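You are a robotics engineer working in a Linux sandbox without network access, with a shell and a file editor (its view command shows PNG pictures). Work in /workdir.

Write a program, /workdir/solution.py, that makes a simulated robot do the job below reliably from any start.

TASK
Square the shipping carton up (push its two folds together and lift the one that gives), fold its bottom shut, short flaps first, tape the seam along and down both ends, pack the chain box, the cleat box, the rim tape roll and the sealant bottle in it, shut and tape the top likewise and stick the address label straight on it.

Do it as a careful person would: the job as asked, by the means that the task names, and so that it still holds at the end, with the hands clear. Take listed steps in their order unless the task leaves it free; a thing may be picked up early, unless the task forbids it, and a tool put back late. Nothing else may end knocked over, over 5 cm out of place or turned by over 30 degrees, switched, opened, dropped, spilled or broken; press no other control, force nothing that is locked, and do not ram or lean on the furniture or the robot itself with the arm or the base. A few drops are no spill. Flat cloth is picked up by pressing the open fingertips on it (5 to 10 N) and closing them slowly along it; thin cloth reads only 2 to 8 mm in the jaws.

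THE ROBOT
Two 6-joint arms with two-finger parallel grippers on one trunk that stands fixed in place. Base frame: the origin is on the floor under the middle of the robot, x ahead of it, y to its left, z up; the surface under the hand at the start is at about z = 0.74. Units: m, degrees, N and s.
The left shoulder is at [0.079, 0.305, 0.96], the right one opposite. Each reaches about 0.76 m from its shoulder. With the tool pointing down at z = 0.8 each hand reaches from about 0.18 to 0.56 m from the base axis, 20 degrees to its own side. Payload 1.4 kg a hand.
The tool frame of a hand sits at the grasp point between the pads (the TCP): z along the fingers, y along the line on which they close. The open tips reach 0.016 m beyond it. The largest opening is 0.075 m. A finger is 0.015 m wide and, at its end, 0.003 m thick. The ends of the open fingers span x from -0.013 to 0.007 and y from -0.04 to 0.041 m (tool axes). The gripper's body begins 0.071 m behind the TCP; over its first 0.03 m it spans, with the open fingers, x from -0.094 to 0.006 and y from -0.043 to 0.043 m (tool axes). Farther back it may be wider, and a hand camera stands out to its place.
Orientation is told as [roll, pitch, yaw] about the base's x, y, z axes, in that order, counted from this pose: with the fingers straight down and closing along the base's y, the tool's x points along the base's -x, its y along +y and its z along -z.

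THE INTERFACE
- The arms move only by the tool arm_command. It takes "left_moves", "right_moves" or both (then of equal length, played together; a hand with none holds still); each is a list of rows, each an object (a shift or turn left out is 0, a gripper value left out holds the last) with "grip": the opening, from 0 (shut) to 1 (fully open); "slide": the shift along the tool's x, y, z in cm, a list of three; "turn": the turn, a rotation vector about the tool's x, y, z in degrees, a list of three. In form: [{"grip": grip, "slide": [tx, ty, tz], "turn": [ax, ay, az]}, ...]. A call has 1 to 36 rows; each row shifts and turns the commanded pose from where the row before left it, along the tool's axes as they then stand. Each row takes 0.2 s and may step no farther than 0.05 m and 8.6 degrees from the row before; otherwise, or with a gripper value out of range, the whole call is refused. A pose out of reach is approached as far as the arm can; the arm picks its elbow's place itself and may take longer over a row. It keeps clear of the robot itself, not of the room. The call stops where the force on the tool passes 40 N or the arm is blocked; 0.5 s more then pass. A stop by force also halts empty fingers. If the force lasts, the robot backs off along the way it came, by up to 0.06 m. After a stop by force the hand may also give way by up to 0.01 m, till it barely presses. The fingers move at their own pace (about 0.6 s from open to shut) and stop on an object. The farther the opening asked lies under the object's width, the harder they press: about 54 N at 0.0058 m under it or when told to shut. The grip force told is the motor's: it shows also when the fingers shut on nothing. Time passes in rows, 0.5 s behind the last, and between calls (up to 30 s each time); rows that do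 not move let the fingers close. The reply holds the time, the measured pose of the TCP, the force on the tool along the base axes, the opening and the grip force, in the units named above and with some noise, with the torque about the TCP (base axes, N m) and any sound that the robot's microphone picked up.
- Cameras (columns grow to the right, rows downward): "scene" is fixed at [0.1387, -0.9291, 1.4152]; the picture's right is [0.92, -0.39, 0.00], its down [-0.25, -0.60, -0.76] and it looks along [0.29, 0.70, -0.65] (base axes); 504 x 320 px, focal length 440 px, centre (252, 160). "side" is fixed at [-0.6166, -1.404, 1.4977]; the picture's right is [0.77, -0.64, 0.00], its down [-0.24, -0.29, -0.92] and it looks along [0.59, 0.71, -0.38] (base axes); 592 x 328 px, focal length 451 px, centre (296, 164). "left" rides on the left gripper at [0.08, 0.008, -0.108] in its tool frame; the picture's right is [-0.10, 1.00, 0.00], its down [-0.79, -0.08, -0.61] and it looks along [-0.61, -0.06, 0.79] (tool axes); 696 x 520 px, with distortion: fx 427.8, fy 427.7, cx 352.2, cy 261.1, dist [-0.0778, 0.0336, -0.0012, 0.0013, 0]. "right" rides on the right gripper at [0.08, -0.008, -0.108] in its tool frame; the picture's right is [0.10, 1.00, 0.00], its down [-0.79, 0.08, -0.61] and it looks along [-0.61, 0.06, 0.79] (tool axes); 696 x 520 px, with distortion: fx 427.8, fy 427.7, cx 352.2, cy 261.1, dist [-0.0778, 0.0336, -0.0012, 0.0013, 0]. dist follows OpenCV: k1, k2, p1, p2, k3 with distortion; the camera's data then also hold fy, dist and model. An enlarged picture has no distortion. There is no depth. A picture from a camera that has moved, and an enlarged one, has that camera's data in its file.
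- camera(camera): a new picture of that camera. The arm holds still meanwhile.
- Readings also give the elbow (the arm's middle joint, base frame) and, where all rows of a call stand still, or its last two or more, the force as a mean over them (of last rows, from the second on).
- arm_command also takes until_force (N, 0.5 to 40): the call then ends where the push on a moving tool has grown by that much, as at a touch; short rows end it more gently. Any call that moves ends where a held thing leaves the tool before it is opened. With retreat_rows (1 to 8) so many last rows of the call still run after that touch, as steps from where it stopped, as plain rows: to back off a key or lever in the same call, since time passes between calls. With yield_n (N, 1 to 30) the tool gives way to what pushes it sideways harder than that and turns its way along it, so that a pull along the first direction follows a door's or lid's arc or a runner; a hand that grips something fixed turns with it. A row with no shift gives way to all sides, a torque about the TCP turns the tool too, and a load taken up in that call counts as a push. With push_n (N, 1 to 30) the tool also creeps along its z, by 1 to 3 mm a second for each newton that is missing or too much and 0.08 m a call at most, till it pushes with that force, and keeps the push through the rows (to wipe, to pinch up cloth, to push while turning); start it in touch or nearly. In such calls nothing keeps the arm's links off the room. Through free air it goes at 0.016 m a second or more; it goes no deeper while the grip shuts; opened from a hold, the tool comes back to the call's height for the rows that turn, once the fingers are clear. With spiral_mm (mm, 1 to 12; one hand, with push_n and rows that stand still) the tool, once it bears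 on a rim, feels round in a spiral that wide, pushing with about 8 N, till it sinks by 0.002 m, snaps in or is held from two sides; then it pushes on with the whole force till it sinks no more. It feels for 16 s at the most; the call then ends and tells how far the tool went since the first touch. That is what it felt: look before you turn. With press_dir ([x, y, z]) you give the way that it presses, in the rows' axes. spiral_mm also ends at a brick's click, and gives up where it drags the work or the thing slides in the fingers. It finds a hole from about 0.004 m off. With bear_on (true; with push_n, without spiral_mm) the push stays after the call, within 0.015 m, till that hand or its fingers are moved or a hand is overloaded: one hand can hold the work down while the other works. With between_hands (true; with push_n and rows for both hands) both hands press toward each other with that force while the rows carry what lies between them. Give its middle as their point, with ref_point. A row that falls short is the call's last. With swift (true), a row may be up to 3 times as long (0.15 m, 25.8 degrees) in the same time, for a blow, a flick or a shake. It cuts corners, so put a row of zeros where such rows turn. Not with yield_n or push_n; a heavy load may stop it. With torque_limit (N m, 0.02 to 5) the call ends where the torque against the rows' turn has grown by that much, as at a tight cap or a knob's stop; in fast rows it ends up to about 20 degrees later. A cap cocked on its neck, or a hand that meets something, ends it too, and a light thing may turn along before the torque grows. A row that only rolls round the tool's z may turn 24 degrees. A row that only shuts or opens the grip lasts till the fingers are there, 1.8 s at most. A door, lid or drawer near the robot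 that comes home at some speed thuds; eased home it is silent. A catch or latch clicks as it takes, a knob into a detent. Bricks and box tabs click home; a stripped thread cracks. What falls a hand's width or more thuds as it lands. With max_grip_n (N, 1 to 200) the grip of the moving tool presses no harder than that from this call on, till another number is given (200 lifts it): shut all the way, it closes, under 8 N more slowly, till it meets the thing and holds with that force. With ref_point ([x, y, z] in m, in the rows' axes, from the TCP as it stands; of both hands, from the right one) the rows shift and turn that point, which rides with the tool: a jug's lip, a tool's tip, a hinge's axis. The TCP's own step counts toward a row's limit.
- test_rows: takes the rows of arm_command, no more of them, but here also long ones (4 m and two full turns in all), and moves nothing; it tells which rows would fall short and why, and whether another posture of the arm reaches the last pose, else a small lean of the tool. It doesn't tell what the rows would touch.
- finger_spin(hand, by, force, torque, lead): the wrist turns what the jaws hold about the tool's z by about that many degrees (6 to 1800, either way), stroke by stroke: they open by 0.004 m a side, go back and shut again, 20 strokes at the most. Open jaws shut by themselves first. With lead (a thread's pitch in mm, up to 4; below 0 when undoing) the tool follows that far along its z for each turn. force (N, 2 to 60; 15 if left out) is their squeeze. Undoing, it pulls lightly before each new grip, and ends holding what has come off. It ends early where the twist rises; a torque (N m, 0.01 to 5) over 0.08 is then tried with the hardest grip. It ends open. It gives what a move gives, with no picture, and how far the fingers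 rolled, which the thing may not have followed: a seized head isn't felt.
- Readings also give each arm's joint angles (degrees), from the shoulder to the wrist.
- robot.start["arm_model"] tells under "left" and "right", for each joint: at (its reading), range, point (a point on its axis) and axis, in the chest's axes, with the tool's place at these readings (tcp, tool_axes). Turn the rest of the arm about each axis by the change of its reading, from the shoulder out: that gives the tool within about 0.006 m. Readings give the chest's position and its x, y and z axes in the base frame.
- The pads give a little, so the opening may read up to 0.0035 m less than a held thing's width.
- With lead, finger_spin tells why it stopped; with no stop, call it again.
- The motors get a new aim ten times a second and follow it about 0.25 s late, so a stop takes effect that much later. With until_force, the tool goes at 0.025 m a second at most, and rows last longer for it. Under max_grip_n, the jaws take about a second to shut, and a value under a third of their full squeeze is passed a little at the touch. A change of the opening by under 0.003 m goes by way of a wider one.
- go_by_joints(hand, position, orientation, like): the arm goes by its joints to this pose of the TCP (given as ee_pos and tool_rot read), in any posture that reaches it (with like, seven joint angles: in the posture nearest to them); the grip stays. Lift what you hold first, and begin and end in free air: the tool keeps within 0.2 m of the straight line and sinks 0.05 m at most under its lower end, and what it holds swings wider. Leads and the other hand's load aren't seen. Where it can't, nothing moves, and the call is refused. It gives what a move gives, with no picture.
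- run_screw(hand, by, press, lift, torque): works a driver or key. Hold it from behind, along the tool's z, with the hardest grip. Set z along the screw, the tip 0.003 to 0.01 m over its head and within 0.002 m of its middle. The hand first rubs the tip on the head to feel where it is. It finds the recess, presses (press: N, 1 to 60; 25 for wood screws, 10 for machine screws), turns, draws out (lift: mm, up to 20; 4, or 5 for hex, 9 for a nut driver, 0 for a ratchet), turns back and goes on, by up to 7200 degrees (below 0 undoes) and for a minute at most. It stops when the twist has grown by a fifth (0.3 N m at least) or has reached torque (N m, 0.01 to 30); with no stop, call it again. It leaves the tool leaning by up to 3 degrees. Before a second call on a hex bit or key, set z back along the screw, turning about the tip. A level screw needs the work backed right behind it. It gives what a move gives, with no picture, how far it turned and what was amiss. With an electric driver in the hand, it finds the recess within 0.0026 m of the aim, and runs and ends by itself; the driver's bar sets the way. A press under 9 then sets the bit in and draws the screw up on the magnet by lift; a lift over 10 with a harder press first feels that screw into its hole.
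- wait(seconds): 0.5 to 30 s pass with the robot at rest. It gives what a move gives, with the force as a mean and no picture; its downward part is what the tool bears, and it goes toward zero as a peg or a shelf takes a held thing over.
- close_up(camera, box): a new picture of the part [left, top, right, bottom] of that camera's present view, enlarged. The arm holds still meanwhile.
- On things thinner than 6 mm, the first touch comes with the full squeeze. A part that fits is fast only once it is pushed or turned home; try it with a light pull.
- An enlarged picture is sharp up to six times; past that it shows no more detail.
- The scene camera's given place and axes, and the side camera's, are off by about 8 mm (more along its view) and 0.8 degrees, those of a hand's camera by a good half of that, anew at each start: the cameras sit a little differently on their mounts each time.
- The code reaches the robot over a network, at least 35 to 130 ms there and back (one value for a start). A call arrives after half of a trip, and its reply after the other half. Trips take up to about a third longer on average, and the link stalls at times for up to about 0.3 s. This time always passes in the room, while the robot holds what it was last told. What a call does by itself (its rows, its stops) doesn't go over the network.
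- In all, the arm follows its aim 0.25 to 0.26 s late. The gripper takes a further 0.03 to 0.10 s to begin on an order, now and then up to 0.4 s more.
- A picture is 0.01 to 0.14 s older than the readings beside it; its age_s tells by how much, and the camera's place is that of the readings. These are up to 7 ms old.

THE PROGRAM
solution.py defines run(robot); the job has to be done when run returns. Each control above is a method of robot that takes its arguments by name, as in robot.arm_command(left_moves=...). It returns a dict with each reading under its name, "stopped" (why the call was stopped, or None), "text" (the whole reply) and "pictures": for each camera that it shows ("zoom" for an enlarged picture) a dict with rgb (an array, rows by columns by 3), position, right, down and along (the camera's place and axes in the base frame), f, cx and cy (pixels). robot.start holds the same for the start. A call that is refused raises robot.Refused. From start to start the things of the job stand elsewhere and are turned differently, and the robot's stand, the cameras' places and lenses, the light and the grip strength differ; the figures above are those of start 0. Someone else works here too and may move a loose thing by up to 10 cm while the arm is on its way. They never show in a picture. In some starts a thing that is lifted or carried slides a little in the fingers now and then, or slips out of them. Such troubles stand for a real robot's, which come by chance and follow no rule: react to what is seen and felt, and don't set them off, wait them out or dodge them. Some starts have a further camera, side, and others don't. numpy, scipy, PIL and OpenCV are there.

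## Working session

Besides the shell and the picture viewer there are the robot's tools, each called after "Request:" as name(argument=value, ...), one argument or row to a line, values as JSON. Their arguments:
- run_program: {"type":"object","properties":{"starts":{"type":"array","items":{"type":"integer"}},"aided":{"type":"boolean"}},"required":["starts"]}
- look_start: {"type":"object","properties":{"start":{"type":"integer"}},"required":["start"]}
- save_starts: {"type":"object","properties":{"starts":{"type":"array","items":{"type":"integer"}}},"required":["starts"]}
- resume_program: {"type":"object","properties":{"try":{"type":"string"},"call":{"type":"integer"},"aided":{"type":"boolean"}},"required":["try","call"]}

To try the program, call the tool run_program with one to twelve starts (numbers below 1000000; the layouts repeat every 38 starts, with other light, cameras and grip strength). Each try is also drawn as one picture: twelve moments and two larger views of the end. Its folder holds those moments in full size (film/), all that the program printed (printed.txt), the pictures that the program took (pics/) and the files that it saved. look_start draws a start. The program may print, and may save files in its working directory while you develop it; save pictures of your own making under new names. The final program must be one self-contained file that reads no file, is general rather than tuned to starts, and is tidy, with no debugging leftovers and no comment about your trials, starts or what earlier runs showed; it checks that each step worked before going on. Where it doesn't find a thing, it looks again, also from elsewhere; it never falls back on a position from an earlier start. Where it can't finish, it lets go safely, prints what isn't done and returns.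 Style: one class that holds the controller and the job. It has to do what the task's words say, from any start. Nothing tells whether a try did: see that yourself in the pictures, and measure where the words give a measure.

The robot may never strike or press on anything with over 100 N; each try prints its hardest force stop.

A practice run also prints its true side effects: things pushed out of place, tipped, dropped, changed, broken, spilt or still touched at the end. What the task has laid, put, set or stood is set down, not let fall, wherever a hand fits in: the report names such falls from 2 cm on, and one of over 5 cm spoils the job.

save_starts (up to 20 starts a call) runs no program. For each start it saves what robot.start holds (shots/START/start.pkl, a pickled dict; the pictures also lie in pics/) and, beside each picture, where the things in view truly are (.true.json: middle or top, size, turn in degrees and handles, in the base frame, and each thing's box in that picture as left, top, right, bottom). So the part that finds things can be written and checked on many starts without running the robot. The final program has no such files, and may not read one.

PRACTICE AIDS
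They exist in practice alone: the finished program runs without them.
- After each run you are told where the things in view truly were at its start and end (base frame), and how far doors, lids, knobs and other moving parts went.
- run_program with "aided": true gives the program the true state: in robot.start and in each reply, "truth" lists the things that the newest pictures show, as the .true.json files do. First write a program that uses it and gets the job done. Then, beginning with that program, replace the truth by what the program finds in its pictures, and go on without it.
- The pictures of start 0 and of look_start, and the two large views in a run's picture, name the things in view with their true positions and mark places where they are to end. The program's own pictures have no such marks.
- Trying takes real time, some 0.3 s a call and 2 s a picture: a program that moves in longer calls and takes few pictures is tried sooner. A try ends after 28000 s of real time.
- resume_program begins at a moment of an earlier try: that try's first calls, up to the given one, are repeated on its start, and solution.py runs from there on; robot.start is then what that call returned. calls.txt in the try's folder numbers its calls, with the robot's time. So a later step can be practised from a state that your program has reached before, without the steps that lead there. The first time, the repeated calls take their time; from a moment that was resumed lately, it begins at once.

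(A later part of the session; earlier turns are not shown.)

```bash
cd /workdir; wc job.py; ls
```

```text
  1774  12822 101591 job.py
L.sh
__pycache__
dev.py
e1.py
ed.py
geo.py
job.py
kin.py
l.sh
last.sh
lib.py
lib2.py
log.txt
mont.py
off.py
pics
py
runs
s.sh
shots
show.sh
solution.py
start0
study1.py
study2.py
study3.py
study4.py
tmp
trace.txt
vis.py
```

```bash
cd /workdir; grep -n "    def \|^def \|^class " job.py | awk -F'def ' '{print $1 $2}' | cut -c1-110 | tr -s ' ' | paste -sd' ' | fold -w 4000
```

```text
94:unit(v): 98:sin(degrees): 102:cos(degrees): 106:heading(azimuth): 110:azimuth(v): 114:wrap(angle, period=360): 118:cross(a, b): 122:spin(vector): 127:turn(axis, degrees): 131:turn_between(a, b): 136:frame(z, x): 142:tool(bearing, along, across, camera): 148:proud(axes, way): 153:blend(table, key): 158:forward(hand, q): 177:inverse(hand, tcp, axes): 196:hand_balls(opening): 210:arm_balls(hand, q, held): 219:pillar(hand, q): 225:box_gaps(balls, boxes): 232:ball_gap(a, b): 236:hidden(points, eye, boxes): 242:block(x, y, z): 246:drum(radius, z, x=0., y=0.): 250:tube_shape(angle): 260:carton_shape(foot, skew, sway, *angles): 272:box_shape(name): 279:bottle_shape(): 284:finger_shape(opening): 303:axes_of(pose): 308:doubt_of(name, pose): 314:solids(name, pose): 321:bounds(name, pose): 341:stack(boxes): 345:extents(name, pose): 350:postures(name, pose): 356:goods_balls(name, pose): 362:pixels(view, place, points): 373:sample(image, spots): 378:paint(image, spots, value): 382:render(size, spots, corners, parts, eye): 390:colour_map(view, colour): 405:class Packer: 408: __init__(self, robot): 427: call(self, control, **arguments): 437: read_pose(self, hand): 441: opening(self, hand): 444: joints(self, hand): 448: place(self, hand, q): 453: pose(self, hand): 456: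 solve(self, hand, point, axes): 459: margin(self, hand, poses): 462: work_with(self, hand, point): 468: levers(self, hand, q): 475: aim(self, hand, point, axes, force): 482: felt(self, hand): 491: between(starts, ends, step, swing): 502: move(self, ways, step=0.03, swing=7, grip=None): 522: act(self, control, **arguments): 530: recover(self, why): 544: go(self, hand, point, axes=None, force=NONE, **options): 547: shift(self, hand, by, **options): 551: lag(self, hand, way): 556: settle(self, hand, within=0.002): 566: grip(self, hand, opening, force=200): 569: obstacles(self, *but): 572: body(self, hand, opening=None): 575: balls(self, hand, q, body): 578: other_arm(self, hand): 583: room(self, hand, q, body, boxes, other): 588: fit(self, hand, poses, body, boxes): 597: route(self, hand, end): 599: room(q): 602: clear(way, wanted): 609: through(knots): 631: travel(self, hand, point, axes, grip=None): 648: rest(self, hand): 655: take(self, grasp): 672: put(self, hand, point, axes, over=0.06, leeway=0.035): 674: above(up): 693: put_back(self, hand): 697: unload(self, hand): 709: camera_place(self, view, errors=None): 716: view_of(self, camera, picture): 748: search(self, name, guess, views, reach, turns): 775: search_card(self, guess, views, reach): 787: sight(self, name, pose, view, reach, boxes): 824: adjust(self, fits, cameras=()): 826: misses(values): 850: look_again(self, fit, views, reach): 854: refine(self, name, guess, doubt, views, reaches=(0.012, 0.006, 0.004)): 861: find_fingers(self, hand, picture): 869: calibrate(self, pose, views): 881: recalibrate(self, views): 893: picture(self, hand): 896: overviews(self, points): 909: peer(self, hand, points, others=(), but=None): 935: find(self, name, views, guesses, reach=0.12, swing=180): 957: look_for(self, name, guesses=None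, swing=180): 975: shows_inside(self, name): 990: find_lost(self): 1000: glance(self, name, hand): 1010: check_unmoved(self, name): 1017: map_table(self, views): 1035: clutter_gap(self, balls): 1040: survey(self): 1081: carton(self): 1086: look_at_carton(self): 1098: at_fold(hand, flat, lean, angle=2, back=0., up=0., forked=False): 1113: face_fold(self, hand, flat, lean, forked=False): 1120: fold_leans(self, flat, boxes): 1122: worth(hand, lean): 1136: best_shift(self, flat): 1148: nudge(self, flat, by): 1150: way(aside, sideways, lean): 1167: open_up(self, flat): 1170: tip(hand, angle=2, force=NONE, back=0., up=0.): 1173: push(angle, share=1., step=0.008, down=0.): 1180: rise(hand): 1231: square(self): 1249: stand_up(self, lying): 1251: way(side, first): 1278: pinch_ends(self, stages): 1280: pinch(hand, middle, seam, across, height, force, away=0.): 1291: lay_down(self): 1297: centre(self): 1304: hinge(
self, hand, long): 1310: on_flap(self, hand, long, angle, force=0., away=0., radius=0.057): 1319: fold(self, long, hands, last): 1357: ready(self, folded=0): 1374: turn_over(self): 1384: hold(name, pose, yaw, lean, sideways, offset=0., rise=0.): 1390: best_grasp(self, hand, name, pose, style, boxes, width=None): 1408: packing_grasp(self, name, pose, boxes): 1411: any_grasps(self, name): 1420: set_aside(self, name, zones, worth): 1449: clear(self): 1451: zones(name): 1468: pack(self, name): 1490: gun_grasp(self, pose, side=0, lean=25, twist=0): 1500: working_grasp(self, pose): 1503: bring_gun_home(self): 1511: take_gun(self): 1521: tidy_gun(self): 1530: gun_at(self, along, up, tilt, force=NONE): 1537: hold_down(self): 1547: brace(self): 1554: lift_off(self, hand): 1558: lay_strip(self): 1561: roll(along, up, tilt, forward=0, down=0, within=1.): 1611: taped(self): 1633: tape(self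): 1646: stick_label(self): 1648: pinch(way, pitch, side): 1651: ways(pitch, side): 1691: label_slant(self): 1700: label(self): 1712: back_off(self, hand): 1728: let_go(self): 1739: steps(self): 1748: attempt(self, title, step): 1761: run(self): 1773:run(robot):
```

```bash
cd /workdir; sed -n '1,92p' job.py; sed -n '136,157p' job.py
```

```text
"""Erects a shipping carton, tapes its bottom, packs it, tapes its top and labels it."""
import contextlib
import functools
import itertools
import math
from types import SimpleNamespace

import cv2
import numpy as np
from scipy.ndimage import gaussian_filter1d
from scipy.spatial.distance import cdist
from scipy.spatial.transform import Rotation

X, Y, Z = np.eye(3)
HANDS = ('left', 'right')
SIDE = {'left': 1, 'right': -1}
NONE = np.zeros(3)

# Arm: link lengths, joint ranges, joint stiffness (N m per radian), how far the links bend, unread, for each degree that
# a motor gives, and how much each joint moves the hand.
UPPER, FORE, WRIST, PALM, ASIDE, CRANK = 0.264, 0.2521, 0.074, 0.1663, 0.044, 13.77
LOW = np.array([-148., -88, 2, -88, 2, -118])
HIGH = np.array([173., 118, 175, 88, 178, 118])
FLEX = np.array([0.14, 0.14, 0.14, 0.05, 0.07, 0.07])
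STIFFNESS = np.array([80, 80, 80, 10, 10, 10]) / (1 + FLEX)
SWAY = np.array([1, 1, 0.8, 0.5, 0.4, 0.2])
TRAIL = 14.5
# Balls around the wrist's motor and the forearm: metres along the motor's axis, shares of the wrist and of the forearm, radius.
ARM_BALLS = np.array([[0.04, 0, 0, 0.035], [0.068, 0, 0, 0.035], *([0, 1, share / 5, 0.045] for share in range(6))])
# The plate that carries the arms, and the mast on it: centre, axes, half sizes.
TRUNK = [(np.array([0.04, 0, 0.8]), np.eye(3), np.array([0.125, 0.45, 0.065])), (np.array([-0.05, 0, 1.3]), np.eye(3), np.array([0.04, 0.04, 0.5]))]
DOWN = np.diag([-1., 1, -1])
SPAN, TIP, CORNER = 0.075, np.array([-0.003, 0, 0.016]), np.array([0.005, 0.003, 0.016])

# Carton: half length and half width between the walls' middles, length of a short wall, wall height, flap length, thickness.
LONG, SHORT, GABLE, WALL, FLAP, BOARD = 0.105, 0.0765, 0.15, 0.106, 0.075, 0.003
TABLE, CELL, CARD_SPACING = 0.74, 0.005, 0.72
TABLE_TOP = np.array([0.6, 0, TABLE - 0.05]), np.eye(3), np.array([0.45, 1.5, 0.05])
SPOT, SEAM = np.array([0.41, -0.15, TABLE]), 135
HANDOVER = np.array([0.34, 0.05, TABLE])
FLAPS = (('left', False), ('right', False), ('left', True), ('right', True))

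# Squaring: the height of the flat carton's upper layer, the jaws' opening for the risen fold, and the push by the walls' angle.
UPPER_LAYER, FORK = 0.0108, 0.016
PUSHES = {8: (17.5,), 16: (16.5,), 25: (15,), 36: (12,), 48: (9.5,), 64: (7,), 80: (5.5,), 95: (5,)}

# How the hands lean (see tool, told from the seam) while they fold the flaps, by the flaps' angle.
SHORT_LEANS = {'left': {0: (-40, 0, 0), 100: (-48, 0, 0), 150: (-24, -2, 0)},
               'right': {0: (12, 33, 136), 100: (22, 18, 136), 135: (26, 16, 148), 150: (20, 15, 152)}}
LONG_LEANS = {'left': {0: (-46, -26, -26), 90: (-42, -22, -26)}, 'right': {0: (5, 48, 130), 90: (5, 47, 145)}}
PIVOT_LEANS = {'left': (-50, 0, -45), 'right': (24, 42, 0)}

# Standing up: share of the way and of the turn, lift, tilt of the carton, pitch of the hand.
STANDING_UP = ((0, 0, 0, 0, 30), (0.05, 0, 0, 15, 33), (0.25, 0.1, 0.01, 30, 42), (0.6, 0.5, 0.015, 42, 53),
               (1, 1, 0.012, 52, 63), (1, 1, 0, 62, 68), (1, 1, 0, 78, 74), (1, 1, 0, 90, 80))
# Laying down: the fingertips' place across the seam, their height, their squeeze and their distance from the walls.
LAYING_DOWN = ((-0.04, 0.118, 0), (-0.04, 0.118, 6), (-0.03, 0.17, 6), (-0.015, 0.2, 6), (0.015, 0.195, 6), (0.03, 0.116, 6),
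               (0.03, 0.118, 0), (0.03, 0.13, 0, 0.03))

# Goods: half sizes and weight.
GOODS = {'chain box': (np.array([0.0525, 0.025, 0.014]), 2), 'cleat box': (np.array([0.035, 0.0225, 0.013]), 0.8),
         'rim tape roll': (np.array([0.028, 0.028, 0.0135]), 0.3), 'sealant bottle': (np.array([0.018, 0.018, 0.037]), 0.6)}
ROUND = ('rim tape roll', 'sealant bottle')
# How they go in: the fingertips' place along and across the seam and their height, the hand's turn and lean there, the style
# of the grasp (see hold) and the width in the jaws. The roll lies on the chain box, and the bottle is held by its cap.
PACKING = {'chain box': ((-0.043, 0.012, 0.035), (181, 21, -12), (21, 0, 0, 0), 0.05),
           'cleat box': ((0.074, 0.018, 0.046), (-17, 25, 4), (-3, 0, 0.02, 0), 0.045),
           'rim tape roll': ((-0.006, 0.012, 0.066), (182, 2, -2), (2, 0, 0.002, 0), 0.056),
           'sealant bottle': ((-0.005, -0.05, 0.066), (100, 9, -4), (9, 0, 0.002, 0.022), 0.02)}
# Styles of taking them and of setting them down upright: when they are upright, tipped over lengthwise, or on their side.
STYLES = ([((lean, sideways), (lean, 0, 0, 0.001)) for lean in (0, -15, 15, -30) for sideways in (0, -15, 15, -30, 30)],
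          [((-45, 0), (45, 0, 0, -0.005)), ((38, 0), (-52, 0, 0, 0.002))],
          [((lean, 0), (lean, sideways, 0, 0.03)) for lean in (0, -15, 15) for sideways in (-50, 50)])

# Tape gun, in its own axes (x from the handle to the roller, z up as it lies): where it is held, its roller and its bulk.
GUN_GRASP, ROLLER, ROLLER_RADIUS = np.array([-0.07, -0.017, 0]), np.array([0.1415, -0.051, 0]), 0.012
GUN_HOLD = Rotation.from_euler('xy', [180, -25], degrees=True).as_matrix()
SKIP = [0.007, 0.009, 0.007, 0.008]
GUN_STYLES = ((0, 25), (180, -35), (0, 10), (180, -45), (0, -10), (0, -30))
GUN_BALLS = np.array([[-0.14, -0.017, 0, 0.02], [-0.11, -0.017, 0, 0.02], [-0.04, -0.017, 0, 0.02], [0.036, 0.009, 0, 0.058],
                      [0.1, -0.025, 0, 0.03], [0.1415, -0.051, -0.016, 0.015], [0.1415, -0.051, 0.016, 0.015]])

# Label: the fingertips' distance from its middle and their height, as they peel it off and as they lay it on.
PEELING = ((0.082, 0.005), (0.057, 0), (0.042, 0), (0.045, 0.01), (0.052, 0.04), (0.062, 0.09))
LAYING = ((0.011, 0.09), (0.011, 0.07), (0.024, 0.055), (0.034, 0.035), (0.039, 0.011))

# Colours: hue angle and its leeway, and half of the usual strength, in the plane of log(red / green) and log(blue / green).
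COLOURS = {'brown': (-55, 20, 0.26), 'yellow': (-79, 12, 0.7), 'red': (-3, 25, 0.55), 'blue': (140, 28, 0.4), 'green': (-150, 30, 0.35)}
# How far a camera's model may be off: joints (degrees), mount (mm and degrees) and the arm's base (mm).
ARM_DOUBT = np.array([0.6, 0.5, 0.5, 2.7, 1.6, 3, 0.8, 0.4, 1.2, 0.3, 0.3, 0.3, 11, 4, 4])
FIXED_DOUBT = np.array([0, 0, 0, 0, 0, 0, 10, 10, 10, 0.7, 0.7, 0.7, 0, 0, 0])

def frame(z, x):
    z = unit(z)
    x = unit(x - z * np.dot(x, z))
    return np.array([x, cross(z, x), z]).T


def tool(bearing, along, across, camera):
    """Tool axes: the fingers lean along a bearing and to the right of it; the camera's side is turned from it."""
    lean = heading(bearing) * along + heading(bearing - 90) * across
    return spin(cross(lean, Z)) @ frame(-Z, heading(bearing + camera))


def proud(axes, way):
    """How far the corners of the shut fingertips stand out beyond their middle, along a way."""
    return np.abs(way @ axes) @ [0.008, 0.003, 0]


def blend(table, key):
    """The row of a table {key: values} at this key, interpolated."""
    return [np.interp(key, list(table), column) for column in zip(*table.values())]
```

```bash
cd /workdir; sed -n '403,746p' job.py
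```

```text
class Packer:
    """The controller of both arms and the steps of the job."""

    def __init__(self, robot):
        self.robot = robot
        self.reading = robot.start
        self.errors = {camera: np.zeros(15) for camera in (*HANDS, *robot.start['pictures'])}
        self.mount = dict.fromkeys(HANDS, NONE)
        self.point = {hand: TIP for hand in HANDS}
        self.load = {hand: (0, NONE) for hand in HANDS}
        self.cargo = {hand: np.zeros((0, 4)) for hand in HANDS}
        self.things, self.held, self.lenses = {}, {}, {}
        self.fixtures = [TABLE_TOP]
        self.front = self.bare = self.gun_home = self.former = self.seen_at = None
        self.adrift, self.lost, self.undone = set(), set(), []
        self.heard, self.failures, self.strips = '', 0, 0
        self.random = np.random.default_rng(0)
        self.sent = {hand: self.read_pose(hand) for hand in HANDS}
        self.goal = {hand: (*self.pose(hand), NONE) for hand in HANDS}

    # ---- arms ----

    def call(self, control, **arguments):
        try:
            reply = getattr(self.robot, control)(**arguments)
        except self.robot.Refused as refusal:
            raise Trouble(f'the robot refused a move: {refusal}') from refusal
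        self.heard += ''.join(line for line in reply.get('text', '').splitlines() if 'heard' in line)
        if 'left_ee_pos' in reply:
            self.reading = reply
        return reply

    def read_pose(self, hand):
        turned = Rotation.from_euler('xyz', self.reading[hand + '_tool_rot'], degrees=True)
        return np.array(self.reading[hand + '_ee_pos']), turned.as_matrix() @ DOWN

    def opening(self, hand):
        return self.reading[hand + '_grip_width']

    def joints(self, hand):
        q = inverse(hand, *self.read_pose(hand))[0]
        return q + self.errors[hand][:6] - FLEX * wrap(inverse(hand, *self.sent[hand])[0] - q)

    def place(self, hand, q):
        """Working point and tool axes at these joint angles."""
        _, _, tcp, axes = forward(hand, q)
        return tcp + self.errors[hand][12:] / 1000 + axes @ self.point[hand], axes

    def pose(self, hand):
        return self.place(hand, self.joints(hand))

    def solve(self, hand, point, axes):
        return inverse(hand, point - axes @ self.point[hand] - self.errors[hand][12:] / 1000, axes)

    def margin(self, hand, poses):
        return min(self.solve(hand, *pose[:2])[1] for pose in poses)

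    def work_with(self, hand, point):
        """Makes another point, given in tool axes, the one that poses refer to."""
        at, axes, force = self.goal[hand]
        self.goal[hand] = (at + axes @ (point - self.point[hand]), axes, force)
        self.point[hand] = point

    def levers(self, hand, q):
        """Joint torques per newton at the working point, and those that bear the load."""
        points, joint_axes, tcp, axes = forward(hand, q)
        weight, centre = self.load[hand]
        return (np.cross(joint_axes, tcp + axes @ self.point[hand] - points),
                np.cross(joint_axes, tcp + axes @ centre - points)[:, 2] * weight)

    def aim(self, hand, point, axes, force):
        """The pose to command so that the soft joints hold the hand here, pressing with force."""
        q, _ = self.solve(hand, point, axes)
        levers, bearing = self.levers(hand, q)
        q = q - self.errors[hand][:6] + np.clip(np.degrees((levers @ force + bearing) / STIFFNESS), -TRAIL, TRAIL)
        return forward(hand, np.clip(q, LOW + 1, HIGH - 1))[2:]

    def felt(self, hand):
        """The force with which the hand presses, from how far its joints trail the command."""
        q = self.joints(hand)
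        levers, bearing = self.levers(hand, q)
        trail = inverse(hand, *self.sent[hand])[0] + self.errors[hand][:6] - q
        trust = 1 / np.array([0.4, 0.6, 0.6, 0.12, 0.08, 0.05])
        return np.linalg.lstsq(levers * trust[:, None], (np.radians(trail) * STIFFNESS - bearing) * trust, rcond=None)[0]

    @staticmethod
    def between(starts, ends, step, swing):
        """Cuts the ways of the hands from one pose and force to the next into equally many pieces."""
        turns = {hand: turn_between(starts[hand][1], ends[hand][1]) for hand in ends}
        count = max(max(np.linalg.norm(ends[hand][0] - starts[hand][0]) / step, np.linalg.norm(turns[hand]) / swing,
                        np.linalg.norm(ends[hand][2] - starts[hand][2]) / 3) for hand in ends)
        count = max(int(np.ceil(count - 1e-6)), 1)
        return [{hand: (starts[hand][0] * (1 - a) + ends[hand][0] * a,
                        starts[hand][1] @ spin(turns[hand] * a),
                        starts[hand][2] * (1 - a) + ends[hand][2] * a) for hand in ends}
                for a in np.arange(1, count + 1) / count]

    def move(self, ways, step=0.03, swing=7, grip=None):
        """Plays lists of (point, axes, force) for one or both hands."""
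        rows = {hand: [] for hand in ways}
        for stage in zip(*ways.values()):
            ends = {hand: (np.asarray(s[0], float), s[1], np.asarray(s[2], float) if len(s) > 2 else NONE)
                    for hand, s in zip(ways, stage)}
            for piece in self.between(self.goal, ends, step, swing):
                self.goal.update(piece)
                aims = {hand: (*self.aim(hand, *piece[hand]), NONE) for hand in ways}
                for row in self.between({hand: (*self.sent[hand], NONE) for hand in ways}, aims, min(1.3 * step, 0.049), 8.5):
                    for hand, (tcp, axes, _) in row.items():
                        before, before_axes = self.sent[hand]
                        rows[hand].append({'slide': (before_axes.T @ (tcp - before) * 100).tolist(),
                                           'turn': turn_between(before_axes, axes).tolist()})
                        self.sent[hand] = tcp, axes
        for hand, opening in (grip or {}).items():
            rows[hand][0]['grip'] = opening
        for first in range(0, max(map(len, rows.values())), 36):
            self.act('arm_command', **{hand + '_moves': rows[hand][first:first + 36] for hand in ways})

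    def act(self, control, **arguments):
        """Runs a control that moves the arms, and makes sure that it got through."""
        reply = self.call(control, **arguments)
        why = reply['stopped'] or 'out of reach' * ('out of reach' in reply['text'])
        if why or any(self.opening(hand) < 0.005 for hand in self.held):
            self.recover(why)
            raise Trouble(f'the arms stopped: {why or "the jaws are empty"}')

    def recover(self, why):
        """After a stop, works out from the motors' effort where the hands are now commanded to be."""
        self.call('wait', seconds=1)
        self.adrift = set(HANDS)
        for hand in HANDS:
            q = inverse(hand, *self.read_pose(hand))[0]
            points, joint_axes, tcp, _ = forward(hand, q)
            effort = (np.cross(joint_axes, tcp - points) @ self.reading[hand + '_wrist_force']
                      + joint_axes @ self.reading[hand + '_ft_torque'])
            self.sent[hand] = forward(hand, q - np.degrees(effort / STIFFNESS) / (1 + FLEX))[2:]
            if f'({hand} hand): the held thing left' in why or hand in self.held and self.opening(hand) < 0.005:
                self.unload(hand)
            self.goal[hand] = (*self.pose(hand), self.felt(hand))

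    def go(self, hand, point, axes=None, force=NONE, **options):
        self.move({hand: [(point, self.goal[hand][1] if axes is None else axes, force)]}, **options)

    def shift(self, hand, by, **options):
        point, axes, force = self.goal[hand]
        self.go(hand, point + by, axes, force, **options)

    def lag(self, hand, way):
        """How far the hand lags behind its goal along this way, and the force that would make up for it."""
        lag = (self.goal[hand][0] - self.pose(hand)[0]) @ way
        return lag, lag / np.sum((self.levers(hand, self.joints(hand))[0] @ way) ** 2 / STIFFNESS)

    def settle(self, hand, within=0.002):
        """Makes up for sag and friction till the hand is where it is meant to be."""
        for _ in range(3):
            point, axes, force = self.goal[hand]
            miss = point - self.pose(hand)[0]
            if not within < np.linalg.norm(miss) < 0.03:
                break
            levers = self.levers(hand, self.joints(hand))[0]
            self.go(hand, point, axes, force + np.linalg.solve(levers.T @ (levers / STIFFNESS[:, None]), miss))

    def grip(self, hand, opening, force=200):
        self.act('arm_command', **{hand + '_moves': [{'grip': min(opening, 1)}]}, max_grip_n=force)

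    def obstacles(self, *but):
        return stack(self.fixtures + TRUNK + [box for name, pose in self.things.items() if name not in but for box in bounds(name, pose)])

    def body(self, hand, opening=None):
        return np.vstack([hand_balls(self.opening(hand) if opening is None else opening), self.cargo[hand]])

    def balls(self, hand, q, body):
        return arm_balls(hand, q, body) + [*self.errors[hand][12:] / 1000, 0]

    def other_arm(self, hand):
        other = HANDS[hand == 'left']
        q = self.solve(other, *self.goal[other][:2])[0]
        return np.vstack([self.balls(other, q, self.body(other)), pillar(other, q)])

    def room(self, hand, q, body, boxes, other):
        """How far the arm keeps from the boxes, from the other arm and from itself."""
        balls = self.balls(hand, q, body)
        return min(box_gaps(balls, boxes).min(), ball_gap(balls, other), ball_gap(balls[:len(body) + 3], pillar(hand, q)))

    def fit(self, hand, poses, body, boxes):
        """How well the hand fits at these poses, its very tips on the table if need be: millimetres of room or degrees of reach."""
        solved = [self.solve(hand, *pose[:2]) for pose in poses]
        margin = min(margin for _, margin in solved) - 4
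        if margin < 0:
            return margin - 50
        lift = np.outer(np.r_[body[:, 3] < 0.003, np.zeros(len(ARM_BALLS))], [0, 0, 0.01, 0])
        return min(margin, *(box_gaps(self.balls(hand, q, body) + lift, boxes).min() * 1000 for q, _ in solved))

    def route(self, hand, end):
        """Joint angles along a way from the hand's goal to the joint angles end that keeps clear of everything."""
        def room(q):
            return self.room(hand, q, body, boxes, other), forward(hand, q)[2]

        def clear(way, wanted):
            for q in way[self.random.permutation(len(way))]:
                gap, at = room(q)
                if gap < min(wanted, *(g - 0.002 + 0.25 * np.linalg.norm(at - p) for g, p in ends)):
                    return False
            return True

        def through(knots):
            return np.vstack([np.linspace(a, b, 2 + int(np.abs((b - a) * SWAY).max() / 1.5))[1:] for a, b in zip(knots, knots[1:])])

        body, boxes, other = self.body(hand), self.obstacles(), self.other_arm(hand)
        start = self.solve(hand, *self.goal[hand][:2])[0]
        ends = [room(start), room(end)]
        for wanted in (0.03, 0.015, 0.005):
            best, shortest = None, np.inf
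            for attempt in range(1500):
                stops = [[], [0.5], [0.1, 0.9], [0.05, 0.5, 0.95]][attempt and 1 + attempt % 3]
                spread = min(0.03 * attempt + 2, 25) / SWAY
                knots = [start, *(np.clip(start + (end - start) * a + self.random.normal(0, spread * min(a, 1 - a) ** 0.5),
                                          LOW + [8, 8, 30, 8, 12, 8], HIGH - [8, 8, 8, 8, 12, 8]) for a in stops), end]
                length = np.linalg.norm(np.diff(knots, axis=0) * SWAY, axis=1).sum()
                if length < shortest and clear(through(knots), wanted):
                    best, shortest, found = through(knots), length, attempt
                if best is not None and (found == 0 or attempt > found + 150):
                    break
            if best is not None:
                return best
        raise Trouble(f'the {hand} arm finds no clear way')

    def travel(self, hand, point, axes, grip=None):
        """Goes through free air to this pose; the jaws close before the way, or open after it."""
        end, margin = self.solve(hand, np.asarray(point, float), axes)
        if margin < -3:
            raise Trouble(f'the {hand} arm cannot reach far enough')
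        wider = 0 if grip is None else grip * SPAN - self.opening(hand)
        if wider < -0.002:
            self.grip(hand, grip)
        self.move({hand: [self.place(hand, q) for q in self.route(hand, end)[::-2][::-1]]}, step=0.045, swing=8)
        if hand in self.adrift or np.linalg.norm(self.pose(hand)[0] - point) > 0.02:
            tcp, axes = self.sent[hand]
            self.act('go_by_joints', hand=hand, position=tcp.tolist(),
                     orientation=Rotation.from_matrix(axes @ DOWN).as_euler('xyz', degrees=True).tolist())
            self.adrift.discard(hand)
        if wider > 0.002:
            self.grip(hand, grip)

    def rest(self, hand):
        """Takes the hand off to its side, out of the other's way and out of the cameras' sight."""
        self.work_with(hand, TIP)
        point = np.array([0.05, 0.58 * SIDE[hand], 0.98])
        if hand in self.adrift or np.linalg.norm(self.goal[hand][0] - point) > 0.01:
            self.travel(hand, point, tool(90 * SIDE[hand], 0, 0, 180))

    def take(self, grasp):
        """Takes a thing with this grasp and lifts it."""
        hand = grasp.hand
        self.rest(HANDS[hand == 'left'])
        self.work_with(hand, TIP)
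        self.travel(hand, grasp.pose[0] - grasp.way, grasp.pose[1], grip=grasp.opening / SPAN)
        point, axes = grasp.pose = self.glance(grasp.name, hand)(*grasp.pose)
        self.go(hand, point - grasp.way * 0.42, axes, step=0.012)
        self.settle(hand)
        self.shift(hand, grasp.way * 0.42, step=0.008)
        self.grip(hand, 0, grasp.squeeze)
        if abs(self.opening(hand) - grasp.width + 0.001) > 0.008:
            raise Trouble(f'the {grasp.name} is not in the jaws as it should be')
        grasp.lying, self.held[hand] = self.things.pop(grasp.name), grasp
        self.load[hand], self.cargo[hand] = grasp.load, grasp.cargo
        self.go(hand, point + Z * 0.07, step=0.015)

    def put(self, hand, point, axes, over=0.06, leeway=0.035):
        """Sets down what the hand holds, coming in from over this pose, and draws back."""
        def above(up):
            """The pose this far above, leaning outwards by what the wrist cannot bend."""
            q = self.solve(hand, point + Z * up, axes)[0]
            return point + Z * up, turn(forward(hand, q)[1][3], -0.6 * max(q[3] - HIGH[3] + 7, 0)) @ axes

        grasp = self.held[hand]
        self.work_with(hand, TIP)
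        self.travel(hand, *above(over))
        self.settle(hand)
        for up in np.linspace(over, 0.015, int(over / 0.04) + 1)[1:]:
            self.go(hand, *above(up), self.goal[hand][2], step=0.012)
            if np.linalg.norm(self.pose(hand)[0] - self.goal[hand][0]) > leeway:
                raise Trouble(f'something is in the way of the {grasp.name}')
        self.settle(hand)
        self.shift(hand, -Z * 0.015, step=0.006)
        self.unload(hand)
        self.move({hand: [self.goal[hand]]}, step=0.01, grip={hand: (self.opening(hand) + grasp.play) / SPAN})
        self.move({hand: [above(over * 0.6), above(over)] if grasp.name in GOODS else [(point - axes[:, 2] * 0.08, axes)]}, step=0.012)

    def put_back(self, hand):
        grasp = self.held[hand]
        self.put(hand, *(grasp.home or grasp.pose))

    def unload(self, hand):
        """Notes that the hand holds nothing any more, and that what it held is somewhere below."""
        if hand in self.held:
            grasp, (point, axes) = self.held.pop(hand), self.pose(hand)
            middle = point + axes @ (grasp.load[1] - self.point[hand])
            turned = azimuth(axes[:, 1]) - azimuth(grasp.pose[1][:, 1])
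            self.things[grasp.name] = np.r_[middle[:2], grasp.lying[2], grasp.lying[3] + turned, grasp.lying[4:]]
            self.lost.add(grasp.name)
        self.load[hand], self.cargo[hand] = (0, NONE), np.zeros((0, 4))

    # ---- seeing ----

    def camera_place(self, view, errors=None):
        errors = self.errors[view.camera] if errors is None else errors
        if view.joints is None:
            return view.position + errors[6:9] / 1000, spin(errors[9:12]) @ view.axes
        _, _, tcp, axes = forward(view.camera, view.joints + errors[:6])
        return tcp + errors[12:] / 1000 + axes @ (view.position + errors[6:9] / 1000), axes @ spin(errors[9:12]) @ view.axes

    def view_of(self, camera, picture):
        """A picture made ready for measuring: its lens, its place, what the robot hides in it and its colours."""
        view = SimpleNamespace(
            camera=camera, rgb=picture['rgb'], position=np.array(picture['position']), joints=None,
            axes=Rotation.from_matrix(np.column_stack([picture[k] for k in ('right', 'down', 'along')])).as_matrix(),
            focal=np.array([picture['f'], picture.get('fy', picture['f'])]), centre=np.array([picture['cx'], picture['cy']]) - 0.5,
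            distortion=picture.get('dist', [0] * 4)[:4], free=np.full(picture['rgb'].shape[:2], 255, np.uint8))
        if camera in HANDS:
            tcp, axes = self.read_pose(camera)
            view.position, view.axes = (view.position - tcp) @ axes + self.mount[camera], axes.T @ view.axes
            for part in finger_shape(self.opening(camera))[0]:
                paint(view.free, pixels(view, (view.position, view.axes), part), 0)
            view.joints, view.free = inverse(camera, tcp, axes)[0], cv2.erode(view.free, np.ones((9, 9)))
            view.free[round(len(view.free) * 0.77):] = 0
        place = self.camera_place(view)
        rim = np.array([place[1] @ heading(a) for a in range(0, 360, 45)])
        for hand in set(HANDS) - {camera}:
            q = self.joints(hand)
            balls = self.balls(hand, q, hand_balls(self.opening(hand)))
            for group in *np.split(balls, [15, 30, 42, 46, 51, 53]), *np.split(pillar(hand, q)[[0, 1, 1, -1]], 2):
                group = group[(group[:, :3] - place[0]) @ place[1][:, 2] > 0.02]
                if len(group):
                    paint(view.free, pixels(view, place, (group[:, None, :3] + (group[:, 3, None, None] + 0.008) * rim).reshape(-1, 3)), 0)
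        logs = np.log(cv2.GaussianBlur(view.rgb.astype(np.float32), (0, 0), 0.7) + 5)
        tint = np.array([logs[..., 0] - logs[..., 1], logs[..., 2] - logs[..., 1]])
        grey = (np.hypot(*tint) < 0.27) & (view.free > 0) & (logs[..., 1] > 3.7) & (logs.max(2) < 5.5)
        view.tint = (tint - np.median(tint[:, grey], axis=1)[:, None, None] if grey.any() else tint).astype(np.float16)
        spots = pixels(view, place, block(np.arange(0.32, 0.58, 0.005), np.arange(-0.6, 0.5, 0.005), [TABLE]))[None]
        table = sample(view.rgb, spots)[sample(grey.astype(np.uint8), spots) > 0]
        view.brightness = float(np.median(table if len(table) > 50 else view.rgb))
        return view
```

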